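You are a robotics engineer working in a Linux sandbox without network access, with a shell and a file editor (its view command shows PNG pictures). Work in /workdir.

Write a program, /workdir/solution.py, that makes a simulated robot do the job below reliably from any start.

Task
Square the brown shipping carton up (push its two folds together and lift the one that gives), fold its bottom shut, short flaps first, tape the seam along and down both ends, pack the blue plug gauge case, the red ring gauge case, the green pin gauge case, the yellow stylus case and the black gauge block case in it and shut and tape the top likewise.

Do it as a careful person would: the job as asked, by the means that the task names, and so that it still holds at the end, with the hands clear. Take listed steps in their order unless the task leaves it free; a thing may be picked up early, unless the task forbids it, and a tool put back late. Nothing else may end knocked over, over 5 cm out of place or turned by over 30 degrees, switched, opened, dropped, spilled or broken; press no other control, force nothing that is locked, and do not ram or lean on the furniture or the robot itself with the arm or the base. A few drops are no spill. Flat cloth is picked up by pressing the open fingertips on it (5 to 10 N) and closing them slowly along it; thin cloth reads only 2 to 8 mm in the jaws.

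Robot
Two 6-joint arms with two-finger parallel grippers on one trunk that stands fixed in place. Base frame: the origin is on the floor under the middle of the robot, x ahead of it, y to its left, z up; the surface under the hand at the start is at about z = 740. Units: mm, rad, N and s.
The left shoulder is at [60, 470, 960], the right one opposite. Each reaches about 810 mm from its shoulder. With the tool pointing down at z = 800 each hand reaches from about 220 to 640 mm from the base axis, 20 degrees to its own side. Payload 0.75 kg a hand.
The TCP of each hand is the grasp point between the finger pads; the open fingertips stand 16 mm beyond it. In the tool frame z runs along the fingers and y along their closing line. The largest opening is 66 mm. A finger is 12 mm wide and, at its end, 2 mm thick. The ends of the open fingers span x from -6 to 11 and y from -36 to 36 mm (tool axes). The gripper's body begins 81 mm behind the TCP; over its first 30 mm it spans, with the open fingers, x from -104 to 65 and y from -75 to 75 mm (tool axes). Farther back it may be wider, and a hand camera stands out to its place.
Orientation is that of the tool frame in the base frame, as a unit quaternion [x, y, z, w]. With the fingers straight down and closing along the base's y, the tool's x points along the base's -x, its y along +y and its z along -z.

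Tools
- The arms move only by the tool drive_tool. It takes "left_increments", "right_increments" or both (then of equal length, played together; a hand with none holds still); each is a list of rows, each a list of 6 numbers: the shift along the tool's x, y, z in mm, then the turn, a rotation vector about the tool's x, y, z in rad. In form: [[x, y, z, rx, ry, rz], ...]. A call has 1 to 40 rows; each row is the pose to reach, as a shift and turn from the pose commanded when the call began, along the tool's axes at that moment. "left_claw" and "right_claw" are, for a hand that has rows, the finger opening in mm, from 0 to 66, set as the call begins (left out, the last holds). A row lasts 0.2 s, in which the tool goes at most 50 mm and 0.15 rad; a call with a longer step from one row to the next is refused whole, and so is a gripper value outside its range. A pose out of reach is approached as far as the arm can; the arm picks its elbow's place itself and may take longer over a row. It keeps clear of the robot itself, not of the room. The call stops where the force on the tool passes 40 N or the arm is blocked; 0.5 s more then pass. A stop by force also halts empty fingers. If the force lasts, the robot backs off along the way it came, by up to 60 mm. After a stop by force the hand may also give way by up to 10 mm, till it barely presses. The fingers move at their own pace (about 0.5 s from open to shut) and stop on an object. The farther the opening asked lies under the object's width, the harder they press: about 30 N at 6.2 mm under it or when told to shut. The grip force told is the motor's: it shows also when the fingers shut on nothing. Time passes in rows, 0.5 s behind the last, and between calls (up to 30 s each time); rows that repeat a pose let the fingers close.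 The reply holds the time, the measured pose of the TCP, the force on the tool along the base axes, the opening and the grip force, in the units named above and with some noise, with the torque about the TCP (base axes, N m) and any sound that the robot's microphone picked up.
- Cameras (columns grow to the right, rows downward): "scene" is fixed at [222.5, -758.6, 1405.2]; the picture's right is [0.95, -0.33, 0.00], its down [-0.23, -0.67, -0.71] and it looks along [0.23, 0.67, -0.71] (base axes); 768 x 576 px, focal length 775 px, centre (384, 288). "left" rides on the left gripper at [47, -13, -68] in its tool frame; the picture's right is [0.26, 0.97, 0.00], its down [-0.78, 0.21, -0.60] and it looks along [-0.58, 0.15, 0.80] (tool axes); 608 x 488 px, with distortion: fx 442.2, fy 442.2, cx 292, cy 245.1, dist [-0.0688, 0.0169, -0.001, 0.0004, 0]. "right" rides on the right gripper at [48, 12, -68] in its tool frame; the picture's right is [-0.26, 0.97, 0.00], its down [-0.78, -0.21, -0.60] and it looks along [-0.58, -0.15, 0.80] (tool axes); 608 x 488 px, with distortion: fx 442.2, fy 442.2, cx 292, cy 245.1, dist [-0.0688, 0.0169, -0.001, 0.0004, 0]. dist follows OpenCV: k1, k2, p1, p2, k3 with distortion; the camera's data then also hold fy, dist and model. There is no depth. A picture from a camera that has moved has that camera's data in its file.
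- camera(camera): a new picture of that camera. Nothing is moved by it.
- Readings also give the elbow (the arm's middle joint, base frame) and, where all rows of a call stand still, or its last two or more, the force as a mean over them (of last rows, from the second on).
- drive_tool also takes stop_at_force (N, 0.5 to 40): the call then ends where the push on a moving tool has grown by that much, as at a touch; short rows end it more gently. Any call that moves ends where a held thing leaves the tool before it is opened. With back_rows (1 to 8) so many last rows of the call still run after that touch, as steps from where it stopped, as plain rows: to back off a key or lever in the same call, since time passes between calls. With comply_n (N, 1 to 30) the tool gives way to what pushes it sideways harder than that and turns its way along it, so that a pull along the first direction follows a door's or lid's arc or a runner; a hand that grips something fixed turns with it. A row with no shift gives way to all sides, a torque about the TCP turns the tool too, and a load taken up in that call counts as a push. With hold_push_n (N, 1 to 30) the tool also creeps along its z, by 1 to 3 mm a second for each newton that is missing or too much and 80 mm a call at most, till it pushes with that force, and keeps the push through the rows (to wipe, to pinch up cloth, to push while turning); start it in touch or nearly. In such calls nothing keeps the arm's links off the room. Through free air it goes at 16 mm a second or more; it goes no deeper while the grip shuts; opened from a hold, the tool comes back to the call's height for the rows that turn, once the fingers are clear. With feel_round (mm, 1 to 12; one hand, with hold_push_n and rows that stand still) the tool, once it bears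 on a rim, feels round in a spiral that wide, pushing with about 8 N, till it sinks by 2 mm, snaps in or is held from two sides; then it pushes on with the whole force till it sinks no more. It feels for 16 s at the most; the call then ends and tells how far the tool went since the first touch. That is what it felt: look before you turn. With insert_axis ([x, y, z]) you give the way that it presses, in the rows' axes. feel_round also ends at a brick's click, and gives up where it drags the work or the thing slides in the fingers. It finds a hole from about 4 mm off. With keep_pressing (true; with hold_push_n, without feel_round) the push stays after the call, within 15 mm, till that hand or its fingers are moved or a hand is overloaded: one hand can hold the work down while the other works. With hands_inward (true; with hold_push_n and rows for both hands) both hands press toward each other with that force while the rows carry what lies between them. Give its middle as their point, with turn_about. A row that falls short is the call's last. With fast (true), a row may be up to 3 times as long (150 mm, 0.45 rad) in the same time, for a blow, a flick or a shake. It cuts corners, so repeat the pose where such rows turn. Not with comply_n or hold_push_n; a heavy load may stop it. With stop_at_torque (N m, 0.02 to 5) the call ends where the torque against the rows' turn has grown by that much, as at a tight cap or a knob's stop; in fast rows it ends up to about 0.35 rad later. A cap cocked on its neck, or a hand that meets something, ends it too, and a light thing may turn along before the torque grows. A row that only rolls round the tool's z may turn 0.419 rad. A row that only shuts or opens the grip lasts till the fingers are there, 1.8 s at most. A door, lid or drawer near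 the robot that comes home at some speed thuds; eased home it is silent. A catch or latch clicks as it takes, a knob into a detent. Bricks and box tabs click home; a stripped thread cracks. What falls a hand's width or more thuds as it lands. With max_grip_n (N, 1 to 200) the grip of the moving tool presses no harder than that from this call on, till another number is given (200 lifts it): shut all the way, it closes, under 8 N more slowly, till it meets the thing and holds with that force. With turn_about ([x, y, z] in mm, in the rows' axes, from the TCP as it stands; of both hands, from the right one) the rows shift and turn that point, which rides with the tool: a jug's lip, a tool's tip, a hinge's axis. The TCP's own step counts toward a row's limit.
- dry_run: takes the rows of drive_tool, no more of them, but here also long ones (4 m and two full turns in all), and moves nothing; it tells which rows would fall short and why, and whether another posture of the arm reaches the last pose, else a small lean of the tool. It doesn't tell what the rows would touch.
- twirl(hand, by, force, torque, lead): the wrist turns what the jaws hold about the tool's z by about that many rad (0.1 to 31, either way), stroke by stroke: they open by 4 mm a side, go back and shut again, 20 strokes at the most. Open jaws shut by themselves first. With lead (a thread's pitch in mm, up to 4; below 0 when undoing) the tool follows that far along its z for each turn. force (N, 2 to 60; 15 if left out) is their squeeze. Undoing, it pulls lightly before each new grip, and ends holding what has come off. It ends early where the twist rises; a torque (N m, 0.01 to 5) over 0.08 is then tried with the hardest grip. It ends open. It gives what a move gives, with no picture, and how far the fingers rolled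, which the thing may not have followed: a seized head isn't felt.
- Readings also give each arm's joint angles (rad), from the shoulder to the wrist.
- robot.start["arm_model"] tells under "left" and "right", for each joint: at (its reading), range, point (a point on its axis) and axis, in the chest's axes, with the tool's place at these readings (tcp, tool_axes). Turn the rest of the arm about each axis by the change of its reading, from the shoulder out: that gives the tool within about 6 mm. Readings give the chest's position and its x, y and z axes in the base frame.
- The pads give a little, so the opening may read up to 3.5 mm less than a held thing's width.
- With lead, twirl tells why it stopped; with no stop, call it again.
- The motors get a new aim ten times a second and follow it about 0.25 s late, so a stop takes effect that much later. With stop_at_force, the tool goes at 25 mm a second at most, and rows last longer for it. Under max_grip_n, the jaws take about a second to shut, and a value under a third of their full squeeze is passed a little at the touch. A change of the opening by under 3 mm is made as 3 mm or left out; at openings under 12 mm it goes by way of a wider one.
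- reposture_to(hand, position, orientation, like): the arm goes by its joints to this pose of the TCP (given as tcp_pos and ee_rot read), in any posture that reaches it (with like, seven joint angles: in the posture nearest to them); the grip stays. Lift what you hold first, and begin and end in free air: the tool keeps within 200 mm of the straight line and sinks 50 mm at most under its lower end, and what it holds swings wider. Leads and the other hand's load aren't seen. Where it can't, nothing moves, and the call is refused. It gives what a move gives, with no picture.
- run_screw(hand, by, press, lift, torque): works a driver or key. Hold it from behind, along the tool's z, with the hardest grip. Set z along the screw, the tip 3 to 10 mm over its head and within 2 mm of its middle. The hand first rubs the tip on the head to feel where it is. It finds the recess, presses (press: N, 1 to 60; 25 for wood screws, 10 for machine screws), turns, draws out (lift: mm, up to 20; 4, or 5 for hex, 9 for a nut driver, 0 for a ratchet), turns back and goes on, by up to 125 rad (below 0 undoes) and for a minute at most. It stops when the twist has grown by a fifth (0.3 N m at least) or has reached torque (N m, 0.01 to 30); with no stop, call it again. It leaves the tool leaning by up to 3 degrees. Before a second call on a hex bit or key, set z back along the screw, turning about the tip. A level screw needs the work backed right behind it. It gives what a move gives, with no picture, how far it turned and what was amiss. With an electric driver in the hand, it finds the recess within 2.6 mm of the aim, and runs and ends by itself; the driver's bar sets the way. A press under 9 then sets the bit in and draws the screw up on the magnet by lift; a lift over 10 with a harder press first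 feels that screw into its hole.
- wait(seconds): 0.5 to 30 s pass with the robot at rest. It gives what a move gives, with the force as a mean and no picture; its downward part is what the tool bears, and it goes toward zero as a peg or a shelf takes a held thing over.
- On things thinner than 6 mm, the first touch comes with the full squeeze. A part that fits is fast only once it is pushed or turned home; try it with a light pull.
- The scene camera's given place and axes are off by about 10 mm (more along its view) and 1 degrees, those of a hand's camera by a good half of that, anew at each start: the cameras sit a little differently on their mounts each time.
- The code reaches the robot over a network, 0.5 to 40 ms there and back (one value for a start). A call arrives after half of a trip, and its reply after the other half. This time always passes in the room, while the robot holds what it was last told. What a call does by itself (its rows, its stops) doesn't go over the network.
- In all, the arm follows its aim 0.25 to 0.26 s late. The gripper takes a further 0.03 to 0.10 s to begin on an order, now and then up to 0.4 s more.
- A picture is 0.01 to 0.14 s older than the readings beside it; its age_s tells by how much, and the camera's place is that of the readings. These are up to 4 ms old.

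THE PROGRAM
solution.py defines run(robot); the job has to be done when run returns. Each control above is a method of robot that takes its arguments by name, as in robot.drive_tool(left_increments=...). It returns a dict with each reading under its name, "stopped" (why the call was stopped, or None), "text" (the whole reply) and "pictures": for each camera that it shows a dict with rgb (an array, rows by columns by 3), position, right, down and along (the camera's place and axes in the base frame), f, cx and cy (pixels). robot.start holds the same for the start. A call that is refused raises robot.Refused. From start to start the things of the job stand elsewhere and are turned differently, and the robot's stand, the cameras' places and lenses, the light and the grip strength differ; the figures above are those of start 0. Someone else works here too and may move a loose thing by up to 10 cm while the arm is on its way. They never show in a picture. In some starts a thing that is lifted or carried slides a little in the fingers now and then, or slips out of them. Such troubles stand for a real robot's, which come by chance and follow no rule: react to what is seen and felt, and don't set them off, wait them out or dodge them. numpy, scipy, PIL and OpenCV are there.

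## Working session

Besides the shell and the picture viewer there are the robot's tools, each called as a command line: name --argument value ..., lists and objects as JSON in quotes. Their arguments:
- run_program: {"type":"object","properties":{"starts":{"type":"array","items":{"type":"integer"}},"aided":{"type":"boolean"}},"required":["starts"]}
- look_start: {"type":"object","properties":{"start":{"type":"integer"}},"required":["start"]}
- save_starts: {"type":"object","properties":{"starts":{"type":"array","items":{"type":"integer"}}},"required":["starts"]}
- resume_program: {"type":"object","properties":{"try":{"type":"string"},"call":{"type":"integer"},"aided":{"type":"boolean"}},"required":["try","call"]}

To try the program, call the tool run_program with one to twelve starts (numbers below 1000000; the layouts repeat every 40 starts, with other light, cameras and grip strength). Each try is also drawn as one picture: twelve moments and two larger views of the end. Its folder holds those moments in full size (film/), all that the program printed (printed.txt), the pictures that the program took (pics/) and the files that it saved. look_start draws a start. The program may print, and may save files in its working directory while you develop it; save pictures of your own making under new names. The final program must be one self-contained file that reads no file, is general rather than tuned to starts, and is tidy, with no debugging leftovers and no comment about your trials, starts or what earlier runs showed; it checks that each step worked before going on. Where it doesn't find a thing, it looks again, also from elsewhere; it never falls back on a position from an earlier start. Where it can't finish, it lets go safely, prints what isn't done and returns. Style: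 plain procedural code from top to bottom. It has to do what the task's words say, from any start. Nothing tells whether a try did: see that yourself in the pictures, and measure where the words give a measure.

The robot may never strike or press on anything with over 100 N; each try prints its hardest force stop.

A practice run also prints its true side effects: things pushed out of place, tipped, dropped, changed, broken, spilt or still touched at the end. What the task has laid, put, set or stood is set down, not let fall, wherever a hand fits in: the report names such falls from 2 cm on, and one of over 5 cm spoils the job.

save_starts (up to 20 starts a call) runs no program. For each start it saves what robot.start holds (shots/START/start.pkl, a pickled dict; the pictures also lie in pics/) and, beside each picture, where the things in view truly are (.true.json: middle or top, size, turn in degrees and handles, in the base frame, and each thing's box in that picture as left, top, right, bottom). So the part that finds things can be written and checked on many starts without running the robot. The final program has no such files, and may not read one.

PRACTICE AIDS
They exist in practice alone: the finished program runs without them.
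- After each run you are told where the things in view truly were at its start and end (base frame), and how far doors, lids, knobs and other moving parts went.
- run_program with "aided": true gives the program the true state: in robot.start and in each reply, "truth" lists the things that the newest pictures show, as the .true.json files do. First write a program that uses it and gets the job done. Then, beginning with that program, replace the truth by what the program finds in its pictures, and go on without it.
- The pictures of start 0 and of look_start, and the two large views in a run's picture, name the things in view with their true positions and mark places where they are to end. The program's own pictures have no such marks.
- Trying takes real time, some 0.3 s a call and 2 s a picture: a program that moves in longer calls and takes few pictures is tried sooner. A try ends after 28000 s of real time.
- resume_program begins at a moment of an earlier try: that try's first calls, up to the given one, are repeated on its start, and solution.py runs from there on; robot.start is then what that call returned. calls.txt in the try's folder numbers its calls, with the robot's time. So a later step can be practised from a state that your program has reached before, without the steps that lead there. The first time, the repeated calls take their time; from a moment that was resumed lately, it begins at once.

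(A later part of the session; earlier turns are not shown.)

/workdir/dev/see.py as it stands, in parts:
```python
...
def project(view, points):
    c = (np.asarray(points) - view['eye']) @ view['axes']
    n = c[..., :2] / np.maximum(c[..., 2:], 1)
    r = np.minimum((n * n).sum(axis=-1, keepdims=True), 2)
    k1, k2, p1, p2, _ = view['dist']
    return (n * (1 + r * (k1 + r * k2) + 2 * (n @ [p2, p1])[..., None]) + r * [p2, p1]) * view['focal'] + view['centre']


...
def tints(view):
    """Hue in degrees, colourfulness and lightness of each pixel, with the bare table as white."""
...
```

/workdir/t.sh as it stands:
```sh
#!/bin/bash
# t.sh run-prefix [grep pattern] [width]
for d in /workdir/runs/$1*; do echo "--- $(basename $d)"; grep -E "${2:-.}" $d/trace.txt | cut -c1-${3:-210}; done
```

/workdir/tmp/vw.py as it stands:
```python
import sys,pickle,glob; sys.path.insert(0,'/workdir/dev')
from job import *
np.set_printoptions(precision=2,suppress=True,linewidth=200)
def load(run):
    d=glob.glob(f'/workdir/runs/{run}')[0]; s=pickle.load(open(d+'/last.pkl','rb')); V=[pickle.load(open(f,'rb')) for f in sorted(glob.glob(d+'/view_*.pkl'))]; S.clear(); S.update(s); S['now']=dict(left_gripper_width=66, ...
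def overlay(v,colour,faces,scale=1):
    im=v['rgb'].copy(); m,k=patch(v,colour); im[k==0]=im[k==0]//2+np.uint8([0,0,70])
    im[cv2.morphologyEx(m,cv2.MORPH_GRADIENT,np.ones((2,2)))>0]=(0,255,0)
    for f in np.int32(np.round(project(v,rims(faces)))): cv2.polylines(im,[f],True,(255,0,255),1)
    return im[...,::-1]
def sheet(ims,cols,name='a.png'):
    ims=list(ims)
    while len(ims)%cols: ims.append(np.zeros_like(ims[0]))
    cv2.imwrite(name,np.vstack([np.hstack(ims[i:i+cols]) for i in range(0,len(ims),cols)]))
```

```bash
cd /workdir; ./t.sh 068 'again (blue|red|green|yellow|black)|!!|relay|aside|GAVE|packed' 170 | head -150
```

```text
--- 068_start118
=== step 1 gun_aside call 47 t=94 real 223
#54 draw_gun<gun_aside r[381 -532 763] e[-1 1 -1] F[-5 3 0] w22   | M[410 -180 746] y-0 t-0,0 
  !!  Trouble('the tape does not stick all along') ['tape_up:419', 'strip:401', 'check:29']
   . 276 aside [0 0]
   . 276 relay blue (180, 0) [320 19 30] 0 10.0
   . 278 again blue [-27 -40 6] 0.84 [465 172 758] y-92
  !!  Trouble('the blue case has been moved') ['pack:600', 'relay:589', 'take_case:560', 'check:29']
   . 292 relay blue (0, 0) [320 20 210] 0 9.85
   . 294 again blue [1 -1 -1] 1.0 [465 172 758] y-92
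#295 take_case<relay l[467 171 754] e[-1 0 -2] F[0 0 2] w66   | BTF=-12 FTF=-16 LBF=92 LW=89 M[382 -189 793] y2 t0,-90 
#296 take_case<relay l[467 172 752] e[-1 0 -3] F[1 0 6] w35   | BTF=-12 FTF=-16 LBF=92 LW=89 M[382 -189 793] y2 t0,-90 
#297 take_case<relay l[469 170 826] e[1 -1 0] F[-1 1 -5] w35   | BTF=-12 FTF=-16 LBF=92 LW=89 M[382 -189 793] y2 t0,-90 
#299 put_case<relay l[317 19 763] e[-2 -1 -1] F[2 -1 1] w35   | BBF=90 BTF=-12 FBF=90 LBF=92 LW=89 M[382 -189 792] y2 t-0,-90 
#300 put_case<relay l[316 19 749] e[-2 0 -1] F[1 0 4] w35   | BBF=90 BTF=-12 FBF=90 LBF=92 LW=89 M[382 -189 792] y2 t-0,-90 
#301 put_case<relay l[315 22 744] e[-3 2 -5] F[-2 4 1] w66   | BBF=90 BTF=-12 FBF=90 LBF=92 LW=89 M[382 -189 792] y2 t-0,-90 
#302 put_case<relay l[316 19 811] e[-2 0 -1] F[-2 2 -3] w66   | BBF=90 BTF=-12 FBF=90 LBF=92 LW=89 M[382 -189 792] y2 t-0,-90 
   . 305 again blue [-4 -1 1] 1.0 [317 20 754] y120
   . 317 packed blue 0.87958866
   . 317 relay red (0, 0) [320 20 210] 0 9.95
   . 319 again red [-1 -1 -1] 1.0 [512 120 759] y-90
#320 take_case<relay l[510 121 753] e[-1 0 -3] F[0 0 2] w66   | BTF=-12 FBF=90 FTF=-16 LW=89 M[382 -189 792] y2 t-0,-90 
#321 take_case<relay l[511 121 755] e[-1 0 -1] F[11 -8 -2] w66   | BTF=-12 FBF=90 FTF=-16 LW=89 M[382 -189 792] y2 t-0,-90 
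#322 take_case<relay l[511 121 756] e[-1 0 0] F[9 -6 0] w47   | BTF=-12 FBF=90 FTF=-16 LW=89 M[382 -189 792] y2 t-0,-90 
#323 take_case<relay l[511 121 825] e[-1 0 0] F[-1 2 -5] w47   | BTF=-12 FBF=90 FTF=-16 LW=89 M[382 -189 792] y2 t-0,-90 
#325 put_case<relay l[317 20 763] e[-1 1 -1] F[0 -2 0] w47   | BBF=90 BTF=-12 FTF=-16 LBF=90 LW=89 M[382 -189 793] y2 t0,-90 
#326 put_case<relay l[317 20 752] e[-1 0 3] F[1 -1 12] w47   | BBF=90 BTF=-12 FTF=-16 LBF=90 LW=89 M[382 -189 793] y2 t0,-90 
#327 put_case<relay l[316 22 746] e[-2 3 -4] F[-2 4 1] w66   | BBF=90 BTF=-12 FTF=-16 LBF=90 LW=89 M[382 -189 793] y2 t0,-90 
#328 put_case<relay l[317 20 810] e[-1 1 -1] F[0 1 -3] w66   | BTF=-12 FTF=-16 LBF=90 LW=89 M[382 -189 793] y2 t0,-90 
   . 331 again red [-1 1 3] 0.83 [317 20 755] y30
   . 341 packed red 0.79767525
   . 341 relay green (90, 0) [320 20 120] 0 9.95
   . 343 again green [0 -2 1] 0.86 [350 120 760] y-90
#344 take_case<relay l[348 120 755] e[-2 0 -1] F[2 -2 2] w66   | BTF=-12 FTF=-16 LBF=90 LW=89 M[382 -189 793] y2 t0,-90 
#345 take_case<relay l[348 121 754] e[-2 1 -1] F[1 0 7] w51   | BTF=-12 FTF=-16 LBF=90 LW=89 M[382 -189 793] y2 t0,-90 
#346 take_case<relay l[349 120 823] e[-1 0 -2] F[-2 1 -5] w51   | BBF=90 BTF=-12 FTF=-16 LW=89 M[382 -190 792] y2 t-0,-90 
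#348 put_case<relay l[317 20 762] e[-1 1 -1] F[1 -2 1] w51   | BBF=90 BTF=-12 FTF=-16 LBF=90 LW=89 M[382 -189 793] y2 t0,-90 
#349 put_case<relay l[317 19 750] e[-1 0 1] F[0 0 8] w51   | BBF=90 BTF=-12 FTF=-16 LBF=90 LW=89 M[382 -189 793] y2 t0,-90 
#350 put_case<relay l[317 20 747] e[-1 1 -2] F[1 -2 2] w66   | BBF=90 BTF=-12 FTF=-16 LBF=90 LW=89 M[382 -189 793] y2 t0,-90 
#351 put_case<relay l[318 19 809] e[0 0 -3] F[0 1 -3] w66   | BBF=90 BTF=-12 FTF=-16 LBF=90 LW=89 M[382 -189 793] y2 t0,-90 
   . 354 again green [-4 2 0] 0.79 [318 20 756] y30
  !!  Trouble('stopped in row 6 (right hand): the held thing left the tool; the commanded pose is now the measured one') ['pack:607', 'put_case:573', 'travel:328', 'move:
  !!  Trouble('the green case is not to be seen') ['pack:598', 'locate_case:519']
  !!  Trouble('the green case is not to be seen') ['pack:598', 'locate_case:519']
  !!  Trouble('the green case is not to be seen') ['pack:598', 'locate_case:519']
GAVE UP
--- 068_start202
=== step 1 gun_aside call 47 t=94 real 208
#54 draw_gun<gun_aside r[401 -430 762] e[-2 1 -2] F[5 2 -5] w22   | M[487 -78 746] y-16 t-0,0 
   . 230 aside [0 -30]
   . 240 relay blue (0, 0) [360 88 30] 0 7.5
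   . 242 again blue [2 0 0] 1.0 [351 207 758] y91
#243 take_case<relay l[356 207 755] e[0 1 -1] F[0 -1 2] w66   | BTF=-13 FTF=-14 LBF=93 LW=89 M[381 -144 793] y3 t0,-90 
#244 take_case<relay l[356 207 754] e[0 1 -1] F[-2 2 4] w35   | BTF=-13 FTF=-14 LBF=93 LW=89 M[381 -144 793] y3 t0,-90 
#245 take_case<relay l[357 207 824] e[0 0 -1] F[0 0 -5] w35   | BTF=-13 FTF=-14 LBF=93 LW=89 M[381 -144 793] y3 t0,-90 
#247 put_case<relay l[361 89 763] e[-1 0 0] F[2 -1 1] w35   | BBF=90 BTF=-13 FBF=90 LBF=93 LW=89 M[381 -144 792] y2 t-0,-90 
#248 put_case<relay l[361 88 750] e[-1 0 1] F[0 1 5] w35   | BBF=90 BTF=-13 FBF=90 LBF=93 LW=89 M[381 -144 792] y2 t-0,-90 
#249 put_case<relay l[360 88 748] e[-2 -1 -1] F[0 -1 3] w66   | BBF=90 BTF=-13 FBF=90 LBF=93 LW=89 M[381 -144 792] y2 t-0,-90 
#250 put_case<relay l[361 88 809] e[-1 -1 -2] F[0 0 -4] w66   | BBF=90 BTF=-13 FBF=90 LBF=93 LW=89 M[381 -144 792] y2 t-0,-90 
   . 253 again blue [-2 -2 1] 0.92 [356 86 754] y120
   . 265 packed blue 0.8489777
   . 265 relay red (180, 0) [360 88 30] 0 7.5
   . 267 again red [-1 -1 0] 0.81 [329 293 759] y91
#268 take_case<relay l[329 293 755] e[-1 1 0] F[0 -1 2] w66   | BTF=-13 FBF=90 FTF=-14 LW=89 M[381 -144 792] y2 t-0,-90 
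#269 take_case<relay l[329 293 755] e[-1 1 -1] F[0 0 7] w47   | BTF=-13 FBF=90 FTF=-14 LW=89 M[381 -144 792] y2 t-0,-90 
#270 take_case<relay l[330 293 824] e[1 0 -1] F[0 0 -5] w47   | BTF=-13 FBF=90 FTF=-14 LW=89 M[381 -144 792] y2 t-0,-90 
#272 put_case<relay l[358 87 762] e[0 1 -1] F[0 0 1] w47   | BTF=-13 FTF=-14 LBF=90 LW=89 M[381 -144 793] y2 t0,-90 
#273 put_case<relay l[358 87 751] e[0 1 1] F[0 1 8] w47   | BTF=-13 FTF=-14 LBF=90 LW=89 M[381 -144 793] y2 t0,-90 
#274 put_case<relay l[357 87 747] e[-2 1 -3] F[-2 2 2] w66   | BTF=-13 FTF=-14 LBF=90 LW=89 M[381 -144 793] y2 t0,-90 
#275 put_case<relay l[358 86 809] e[0 -1 -2] F[1 0 -4] w66   | BTF=-13 FTF=-14 LBF=90 LW=89 M[381 -144 793] y2 t0,-90 
   . 279 again red [1 1 0] 1.0 [359 88 755] y120
   . 290 packed red 0.7545327
   . 290 relay green (90, 0) [360 88 210] 0 7.5
   . 292 again green [0 -2 -1] 0.97 [491 295 760] y91
#293 take_case<relay l[494 296 755] e[-1 0 -1] F[1 0 2] w66   | BBF=90 BTF=-13 FTF=-14 LBF=90 LW=89 M[381 -144 793] y2 t0,-90 
#294 take_case<relay l[493 296 754] e[-1 0 -2] F[2 0 9] w52   | BBF=90 BTF=-13 FTF=-14 LBF=90 LW=89 M[381 -144 793] y2 t0,-90 
#295 take_case<relay l[495 296 824] e[0 0 -2] F[0 0 -4] w52   | BBF=90 BTF=-13 FTF=-14 LBF=90 LW=89 M[381 -144 793] y2 t0,-90 
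#297 put_case<relay l[361 87 763] e[0 1 -1] F[1 0 1] w52   | BBF=90 BTF=-13 FTF=-14 LBF=90 LW=89 M[381 -144 793] y2 t0,-90 
#298 put_case<relay l[361 87 750] e[0 1 1] F[1 0 6] w52   | BBF=90 BTF=-13 FBF=90 FTF=-14 LBF=90 LW=89 M[381 -144 793] y2 t-0,-90 
#299 put_case<relay l[360 88 747] e[-1 2 -3] F[-2 3 2] w66   | BBF=90 BTF=-13 FBF=90 FTF=-14 LBF=90 LW=89 M[381 -144 793] y2 t-0,-90 
#300 put_case<relay l[361 86 810] e[0 0 -2] F[0 0 -4] w66   | BBF=90 BTF=-13 FTF=-14 LBF=90 LW=89 M[381 -144 793] y2 t0,-90 
   . 303 again green [-1 -2 0] 0.9 [358 87 756] y-60
   . 314 packed green 0.72533125
   . 314 relay yellow (0, 0) [360 88 30] 0 7.5
   . 316 again yellow [0 0 0] 0.96 [478 209 757] y91
#317 take_case<relay l[482 209 754] e[-1 1 -1] F[0 0 2] w66   | BBF=90 BTF=-13 FBF=90 FTF=-14 LW=89 RBF=90 M[381 -144 793] y3 t-0,-90 
#318 take_case<relay l[482 208 754] e[-1 0 -2] F[-3 3 3] w35   | BBF=90 BTF=-13 FBF=90 FTF=-14 LW=89 RBF=90 M[381 -144 793] y3 t-0,-90 
#319 take_case<relay l[483 208 826] e[1 -1 0] F[0 0 -5] w35   | BBF=90 BTF=-13 FBF=90 FTF=-14 LW=89 RBF=90 M[381 -144 793] y3 t-0,-90 
#321 put_case<relay l[362 88 764] e[0 0 1] F[1 -1 2] w35   | BBF=90 BTF=-13 FBF=90 FTF=-14 LBF=90 LW=89 M[381 -144 793] y2 t-0,-90 
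#322 put_case<relay l[362 88 750] e[0 -1 1] F[0 0 5] w35   | BBF=90 BTF=-13 FBF=90 FTF=-14 LBF=90 LW=89 M[381 -144 793] y2 t-0,-90 
#323 put_case<relay l[361 89 748] e[-1 0 -2] F[0 2 2] w66   | BBF=90 BTF=-13 FBF=90 FTF=-14 LBF=90 LW=89 M[381 -144 793] y2 t-0,-90 
#324 put_case<relay l[362 89 810] e[0 0 -2] F[1 0 -3] w66   | BBF=90 BTF=-13 FTF=-14 LBF=90 LW=89 RBF=90 M[381 -144 793] y3 t-0,-90 
   . 327 again yellow [43 -32 -1] 0.89 [400 57 753] y120
  !!  Trouble('the yellow case has been moved') ['pack:606', 'take_case:560', 'check:29']
   . 341 relay yellow (0, -20) [360 86 30] -20 7.5
   . 343 again yellow [2 0 0] 1.0 [419 43 753] y119
#344 take_case<relay l[425 43 753] e[1 -1 1] F[0 1 1] w66   | BBF=90 FBF=90 FTF=-14 LBF=90 LW=89 M[381 -144 793] y3 t-0,-90 
#345 take_case<relay l[424 43 750] e[0 -1 -1] F[-2 2 5] w35   | BBF=90 FBF=90 FTF=-14 LBF=90 LW=89 M[381 -144 793] y3 t-0,-90 
#346 take_case<relay l[423 43 821] e[-1 -1 0] F[0 0 -4] w35   | BBF=90 FBF=90 FTF=-14 LBF=90 LW=89 M[381 -144 793] y3 t-0,-90 
#348 put_case<relay l[359 85 763] e[-1 0 0] F[0 0 2] w35   | BBF=90 BTF=-13 FBF=90 LBF=90 LW=89 M[381 -144 793] y3 t-0,-90 
#349 put_case<relay l[359 85 750] e[-2 -1 1] F[1 0 3] w35   | BBF=90 BTF=-13 FBF=90 LBF=90 LW=89 M[381 -144 793] y3 t-0,-90 
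#350 put_case<relay l[358 86 747] e[-2 0 -2] F[1 -1 1] w66   | BBF=90 BTF=-13 FBF=90 LBF=90 LW=89 M[381 -144 793] y3 t-0,-90 
#351 put_case<relay l[359 86 809] e[-1 0 -2] F[0 0 -3] w66   | BBF=90 BTF=-13 FBF=90 LBF=90 LW=89 M[381 -144 793] y3 t-0,-90 
   . 355 again yellow [-3 -2 0] 0.97 [355 84 753] y120
   . 366 packed yellow 0.87301433
   . 366 relay black (0, 0) [360 86 30] 0 7.5
   . 368 again black [0 -1 -1] 1.0 [411 294 758] y91
#369 take_case<relay l[413 292 755] e[0 0 -1] F[1 0 2] w66   | BTF=-13 FBF=90 FTF=-14 LW=89 M[381 -144 793] y2 t-0,-90 
#370 take_case<relay l[413 292 754] e[-1 0 -2] F[-1 1 5] w39   | BTF=-13 FBF=90 FTF=-14 LW=89 M[381 -144 793] y2 t-0,-90 
#371 take_case<relay l[414 291 824] e[0 -1 -1] F[2 0 -4] w39   | BTF=-13 FBF=90 FTF=-14 LW=89 M[381 -144 793] y2 t-0,-90 
#373 put_case<relay l[360 89 762] e[-2 2 -1] F[-1 1 2] w39   | BBF=90 BTF=-13 FBF=90 FTF=-14 LBF=90 LW=89 M[381 -144 793] y3 t-0,-90 
#374 put_case<relay l[361 88 750] e[-1 1 1] F[0 1 6] w39   | BBF=90 BTF=-13 FBF=90 FTF=-14 LBF=90 LW=89 M[381 -144 793] y3 t-0,-90 
#375 put_case<relay l[361 88 747] e[-1 1 -2] F[-1 2 2] w66   | BBF=90 BTF=-13 FBF=90 FTF=-14 LBF=90 LW=89 M[381 -144 793] y3 t-0,-90 
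#376 put_case<relay l[362 87 810] e[0 0 -1] F[0 0 -3] w66   | BBF=90 BTF=-13 FTF=-14 LBF=90 LW=89 M[381 -144 793] y3 t-0,-90 
   . 380 again black [-1 1 -1] 1.0 [356 86 754] y-150
   . 391 packed black 0.8328642
--- 068_start247
=== step 1 gun_aside call 47 t=91 real 205
#54 draw_gun<gun_aside r[442 -605 763] e[-1 0 -1] F[-5 3 2] w22   | M[514 -279 746] y10 t-0,-0 
  !!  Trouble('a long flap does not go down') ['fold:328', 'fold_long:315', 'check:29']
   . 259 aside [0 -90]
   . 269 relay blue (0, 20) [360 -71 270] 20 7.5
   . 271 again blue [-1 -1 0] 0.93 [583 113 758] y-85
#272 take_case<relay l[581 123 752] e[0 4 -4] F[0 1 1] w66   | BTF=-12 FTF=-14 LW=88 RBF=94 M[423 -272 793] y0 t-0,-90 
#273 take_case<relay l[580 119 755] e[0 -1 -2] F[10 -8 -3] w66   | BTF=-12 FTF=-14 LBF=90 LW=88 M[423 -271 793] y0 t0,-90 
#274 take_case<relay l[579 118 756] e[-1 -2 0] F[3 -3 0] w35   | BTF=-12 FTF=-14 LBF=90 LW=88 M[423 -271 793] y0 t0,-90 
#275 take_case<relay l[579 117 827] e[-1 -3 1] F[-1 1 -4] w35   | BTF=-12 FTF=-14 LW=88 RBF=94 M[423 -272 793] y0 t-0,-90 
#278 put_case<relay l[358 -74 762] e[-2 0 -3] F[0 1 1] w35   | BBF=90 BTF=-12 FBF=90 LBF=90 LW=88 M[423 -271 793] y0 t0,-90 
#279 put_case<relay l[358 -75 752] e[-2 0 1] F[2 0 2] w35   | BBF=90 BTF=-12 FBF=90 LBF=90 LW=88 M[423 -271 793] y0 t0,-90 
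#280 put_case<relay l[357 -73 748] e[-3 2 -3] F[0 1 2] w66   | BBF=90 BTF=-12 FBF=90 LBF=90 LW=88 M[423 -271 793] y0 t0,-90 
#281 put_case<relay l[357 -74 812] e[-3 1 -1] F[-1 1 -3] w66   | BBF=90 BTF=-12 FBF=90 LBF=90 LW=88 M[423 -271 793] y0 t0,-90 
   . 284 again blue [-4 -3 0] 1.0 [364 -77 754] y180
   . 296 packed blue 0.7750461
   . 296 relay red (-20, 40) [360 -71 270] 40 7.5
   . 299 again red [-1 0 -1] 0.95 [610 29 759] y-85
#300 take_case<relay l[608 34 758] e[-1 0 1] F[-6 6 2] w66   | BTF=-12 FBF=90 FTF=-14 LW=88 M[423 -271 792] y0 t-0,-90 
#301 take_case<relay l[609 32 758] e[0 -3 0] F[2 -1 1] w51   | BTF=-12 FBF=90 FTF=-14 LW=88 M[423 -271 792] y0 t-0,-90 
#302 take_case<relay l[607 34 827] e[-2 0 -1] F[0 1 -5] w51   | BTF=-12 FBF=90 FTF=-14 LW=88 M[423 -271 792] y0 t-0,-90 
#305 put_case<relay l[357 -73 761] e[-3 3 -5] F[-4 5 1] w51   | BBF=90 BTF=-12 FTF=-14 LBF=90 LW=88 M[423 -271 793] y0 t0,-90 
#306 put_case<relay l[358 -77 753] e[-2 -1 2] F[-4 5 4] w51   | BBF=90 BTF=-12 FTF=-14 LBF=90 LW=88 M[423 -271 793] y0 t0,-90 
#307 put_case<relay l[360 -77 752] e[0 -2 1] F[-1 2 2] w66   | BBF=90 BTF=-12 FTF=-14 LBF=90 LW=88 M[423 -271 793] y0 t0,-90 
#308 put_case<relay l[355 -73 808] e[-5 3 -6] F[-1 0 -2] w66   | BBF=90 BTF=-12 FTF=-14 LBF=90 LW=88 M[423 -271 793] y0 t0,-90 
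   . 311 again red [45 1 10] 0.27 [446 -88 755] y-170
  !!  Trouble('the red case has been moved') ['pack:606', 'take_case:560', 'check:29']
  !!  Trouble('no free way for the right arm') ['pack:606', 'take_case:557', 'travel:327']
  !!  Trouble('the red case is not to be seen') ['pack:598', 'locate_case:519']
  !!  Trouble('the red case is not to be seen') ['pack:598', 'locate_case:519']
GAVE UP
--- 068_start307
=== step 1 gun_aside call 47 t=94 real 226
```

```bash
cd /workdir/tmp; cat > a.py <<'E'
from vw import *
V=load('068_start118')
late=[v for v in V if v['n']>354]
print([(v['n'],v['hand'][0],v['where'][:11]) for v in late])
print([ (t['name'],t['centre'],t.get('size'),t.get('yaw')) for t in late[-1]['truth'] if 'case' in t['name']])
ims=[cv2.resize(v['rgb'][...,::-1],None,fx=.66,fy=.66) for v in late[:12]]
sheet(ims,4)
for v in V:
    if 'case' in v['where']:
        t=[t for t in v['truth'] or [] if 'black' in t['name']]
        if t:
            c=np.array(t[0]['centre']); h,s,l=tints(v)
            R=rot(Z,rad(t[0]['yaw']))
            P=np.array([c+R@[a,b,14] for a,b in((0,16),(0,-16),(16,0),(-16,0),(0,45),(0,-45),(45,0),(-45,0))])
            px=np.int32(project(v,P))
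            if (px>0).all() and (px<[608,488]).all(): print(v['n'],l[px[:,1],px[:,0]],s[px[:,1],px[:,0]])
E
python3 a.py
```

```text
[(370, 'l', 'look<locate'), (371, 'r', 'look<locate'), (373, 'l', 'look<locate'), (376, 'l', 'look<locate'), (377, 'r', 'look<locate'), (380, 'l', 'look<locate'), (381, 'r', 'look<locate'), (392, 'l', 'look<locate'), (393, 'r', 'look<locate'), (395, 'l', 'look<locate'), (398, 'l', 'look<locate'), (399, 'r', 'look<locate'), (402, 'l', 'look<locate'), (403, 'r', 'look<locate'), (414, 'l', 'look<locate'), (415, 'r', 'look<locate'), (417, 'l', 'look<locate'), (420, 'l', 'look<locate'), (421, 'r', 'look<locate'), (424, 'l', 'look<locate'), (425, 'r', 'look<locate'), (436, 'l', 'look<locate'), (437, 'r', 'look<locate')]
[('blue plug gauge case', [416.0, -187.0, 761.0], [36.0, 90.0, 28.0], 2.0), ('red ring gauge case', [345.0, -165.0, 761.0], [48.0, 48.0, 30.0], -92.0), ('green pin gauge case', [321.0, -49.0, 766.0], [48.0, 52.0, 32.0], 98.0), ('yellow stylus case', [365.0, 206.0, 757.0], [36.0, 75.0, 26.0], -90.0), ('black gauge block case', [430.0, 120.0, 758.0], [50.0, 40.0, 28.0], -90.0)]
294 [0.15 0.23 0.14 1.03 0.34 0.15 0.2  0.67] [0.07 0.04 0.05 0.01 0.07 0.49 0.02 0.56]
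305 [0.46 0.39 1.22 1.19 0.25 0.46 0.52 0.73] [0.04 0.05 0.01 0.01 0.69 0.08 0.09 0.09]
331 [0.48 0.39 1.21 1.1  0.76 0.46 0.63 0.74] [0.04 0.05 0.01 0.02 0.09 0.08 0.08 0.08]
373 [0.33 0.29 1.09 1.13 0.23 0.45 0.21 0.51] [0.02 0.04 0.01 0.   0.02 0.07 0.09 0.08]
376 [0.52 0.45 1.14 1.12 0.69 0.1  0.6  0.72] [0.05 0.04 0.01 0.01 0.08 0.08 0.08 0.08]
377 [0.33 0.32 1.11 1.14 0.64 0.64 0.43 0.69] [0.05 0.03 0.02 0.01 0.1  0.07 0.32 0.08]
380 [0.48 0.43 1.11 0.97 0.67 0.2  0.56 0.69] [0.05 0.04 0.   0.   0.08 0.07 0.08 0.09]
381 [0.35 0.33 1.15 1.13 0.65 0.65 0.11 0.69] [0.03 0.05 0.01 0.02 0.09 0.08 0.06 0.08]
395 [0.32 0.29 1.08 1.12 0.22 0.45 0.22 0.51] [0.03 0.04 0.01 0.01 0.01 0.07 0.1  0.08]
398 [0.5  0.45 1.14 1.1  0.7  0.1  0.59 0.72] [0.04 0.04 0.   0.01 0.08 0.08 0.08 0.08]
399 [0.35 0.34 1.14 1.18 0.67 0.66 0.45 0.71] [0.05 0.07 0.02 0.03 0.1  0.07 0.3  0.09]
402 [0.49 0.43 1.1  1.06 0.68 0.23 0.56 0.7 ] [0.05 0.04 0.   0.01 0.08 0.08 0.08 0.08]
403 [0.35 0.34 1.14 1.13 0.66 0.65 0.11 0.69] [0.04 0.06 0.01 0.02 0.1  0.09 0.03 0.09]
417 [0.34 0.29 1.13 1.16 0.23 0.47 0.22 0.53] [0.04 0.03 0.01 0.   0.01 0.06 0.09 0.08]
420 [0.5  0.44 1.13 1.05 0.7  0.13 0.59 0.73] [0.04 0.04 0.01 0.01 0.08 0.09 0.08 0.08]
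421 [0.35 0.32 1.13 1.17 0.67 0.67 0.44 0.67] [0.05 0.05 0.01 0.02 0.1  0.08 0.28 0.08]
424 [0.51 0.44 1.14 1.11 0.7  0.15 0.57 0.73] [0.05 0.04 0.   0.01 0.08 0.08 0.08 0.08]
425 [0.35 0.32 1.16 1.15 0.64 0.66 0.15 0.69] [0.04 0.03 0.01 0.02 0.09 0.08 0.19 0.08]
```

View /workdir/tmp/a.png

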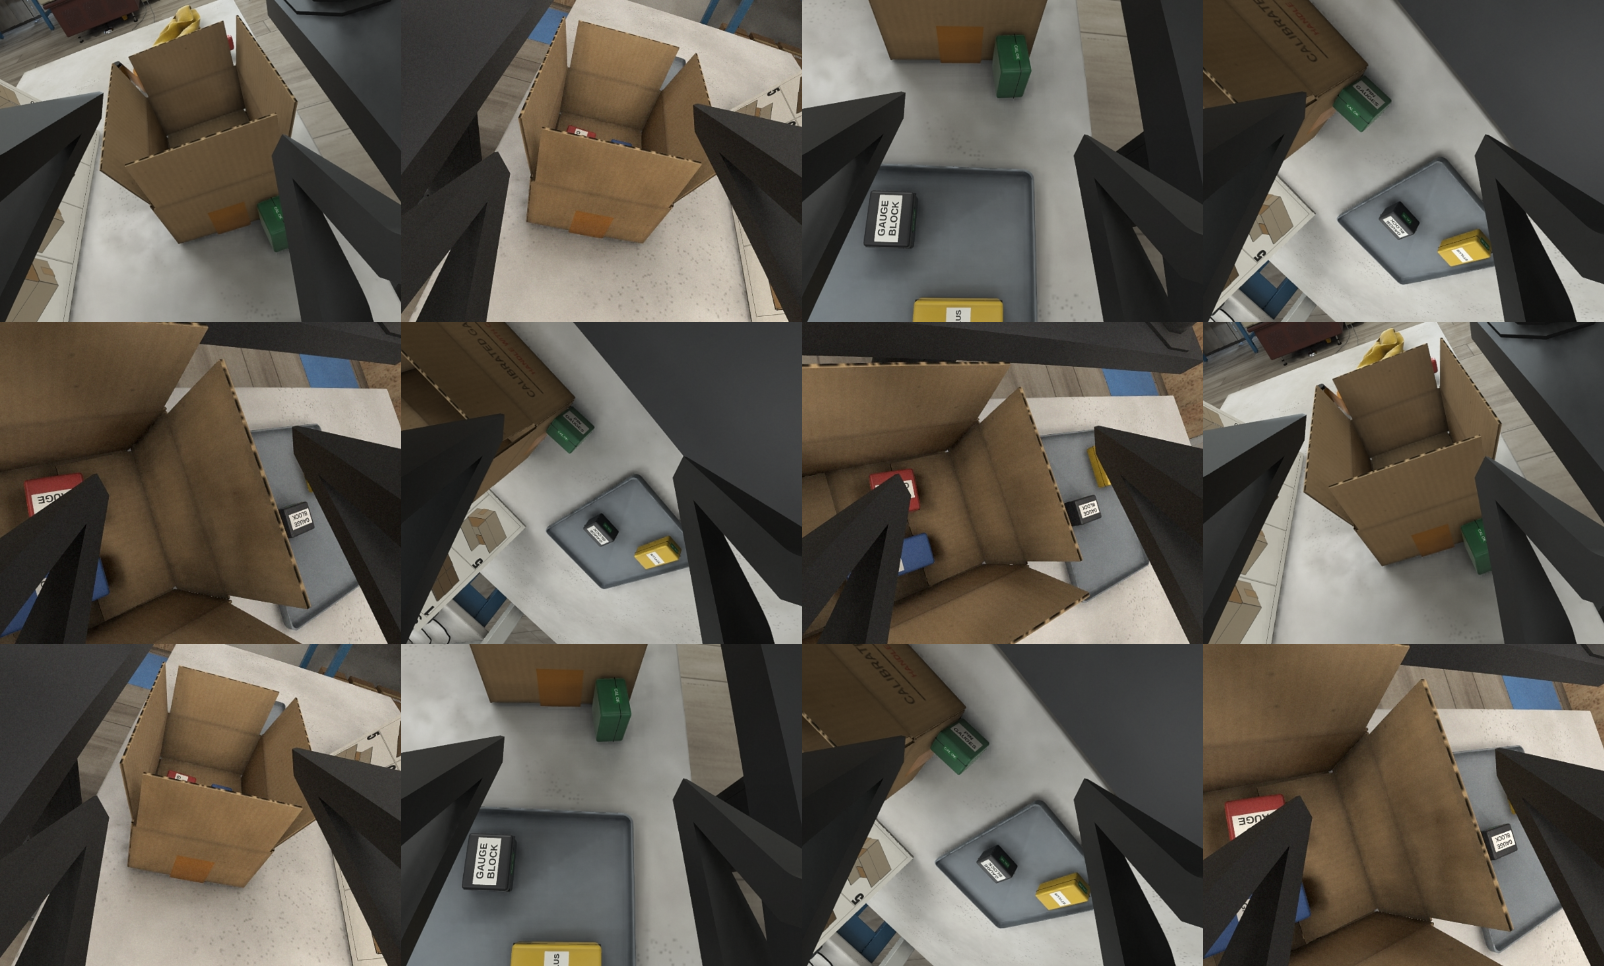

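```bash
cd /workdir/tmp; cat world.py; cat > a.py <<'E'
from vw import *
for run in sorted(glob.glob('/workdir/runs/06[78]_*')):
    V=load(run.split('/')[-1])[:20]
    t=[t for v in V for t in v['truth'] or [] if 'tray' in t['name']][0]
    V=[aim(v) for v in V]
    x,q=fit(V,'grey',tray_shape,S['tray'],np.array([15,15,.2]))
    f=lambda x:np.r_[x[:2]-t['centre'][:2],(np.degrees(x[2])-t['yaw']+45)%90-45]
    print(run[-8:],t['centre'],t['size'],f(S['tray']),f(x),round(q,2))
E
python3 a.py
```

```text
import sys,pickle; sys.path.insert(0,'/workdir/dev')
from ways import *
from lib import carton_truth
np.set_printoptions(precision=2,suppress=True,linewidth=200)
K=pickle.load(open('/workdir/tmp/layouts.pkl','rb'))
class Rb: start={}
def world(s,seed=0):
    begin(Rb); S['gun']=(26,253,0); T=K[s]; rng=np.random.default_rng(s+100*seed)
    S['now'].update(left_gripper_width=66,right_gripper_width=66)
    C,R,th=carton_truth(list(T.values())); u=-R[:,0]; w=R[:,1]
    x=np.r_[(C-80*u)[:2],np.arctan2(w[1],w[0]),rad(2),np.zeros(4)]
    S['edge']=C[0]-200; note_room(C[0]+165,C[1]-500); S["flaps"]=np.zeros((2,4)); S['rests on']='side'; S['cases']={}
    for c in CASES:
        t=[t for k,t in T.items() if k.startswith(c) and 'case' in k][0]
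        S['cases'][c]=np.r_[t['centre'][:2],rad(t['yaw']+(90 if c!='black' else 0))]
    if 'grey outgoing tray' in T: t=T['grey outgoing tray']; tr=np.r_[t['centre'][:2],rad(t['yaw']+90)]
    else:
        b=S['cases']['black']; A=rot(Z,b[2]+np.pi/2); tr=np.r_[b[:2]+A[:2,1]*40,b[2]+np.pi/2]
    S['tray']=tr; note_tray(tr); [note_case(c,S['cases'][c]) for c in CASES]
    if 'red tape gun' in T:
        t=T['red tape gun']; g=np.r_[(t['centre']+rot(Z,rad(t['yaw']))@[35,9,0])[:2],rad(t['yaw'])]; note_gun(g)
    else:
        while 1:
            a=rad(rng.uniform(-15,15)); g=np.r_[(C+[25,-355,0]+np.r_[rng.uniform(-40,40),rng.uniform(-25,25),0]+rot(Z,a)@[35,9,0])[:2],a]; note_gun(g)
            if distances(outline(x,131,197),[k for k in S['things'] if k!='gun']).min()>4: break
    S['gun place']=g
    return x
start118 [430.0, 160.0, 748.0] [190.0, 270.0, 16.0] [-1.    2.98  0.  ] [-2.68  0.55  0.32] 0.64
start202 [412.0, 254.0, 748.0] [190.0, 270.0, 16.0] [ 2.   -1.82 -1.  ] [1.19 1.47 0.05] 0.6
start247 [525.0, 62.0, 748.0] [190.0, 270.0, 16.0] [-9.    7.29  1.  ] [-7.81  3.48  0.97] 0.66
start307 [330.0, 260.0, 748.0] [190.0, 270.0, 16.0] [3.   1.76 0.  ] [-0.81 -2.04  1.65] 0.47
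start333 [485.0, 67.0, 748.0] [190.0, 270.0, 16.0] [10.    3.11  2.  ] [8.86 2.18 0.86] 0.65
start385 [380.0, 110.0, 748.0] [190.0, 270.0, 16.0] [-2.    2.81  0.  ] [-3.49  1.92  0.68] 0.63
start400 [365.0, 80.0, 748.0] [190.0, 270.0, 16.0] [-11.    -3.62  -2.  ] [-6.48 -5.55 -0.69] 0.57
start451 [379.0, 116.0, 748.0] [190.0, 270.0, 16.0] [-1.    1.86  1.  ] [-1.46  1.84 -0.03] 0.67
start118 [430.0, 160.0, 748.0] [190.0, 270.0, 16.0] [-1.    3.18  0.  ] [-2.49  1.17  0.43] 0.63
start202 [412.0, 254.0, 748.0] [190.0, 270.0, 16.0] [ 2.   -0.84 -1.  ] [ 0.55  1.26 -0.  ] 0.58
start247 [525.0, 62.0, 748.0] [190.0, 270.0, 16.0] [-9.    4.47  1.  ] [-7.97  3.76  0.83] 0.68
start307 [330.0, 260.0, 748.0] [190.0, 270.0, 16.0] [3.   1.72 0.  ] [-0.75 -2.16  2.03] 0.48
start333 [485.0, 67.0, 748.0] [190.0, 270.0, 16.0] [10.    3.28  2.  ] [8.43 2.13 0.7 ] 0.65
start385 [380.0, 110.0, 748.0] [190.0, 270.0, 16.0] [-5.    2.25  0.  ] [-4.08  1.26  0.29] 0.66
start400 [365.0, 80.0, 748.0] [190.0, 270.0, 16.0] [-8.   -6.84 -5.  ] [-5.87 -6.58 -1.21] 0.55
start483 [398.0, 173.0, 748.0] [190.0, 270.0, 16.0] [ 1.   -0.97 -1.  ] [ 1.21 -0.54  0.2 ] 0.61
```

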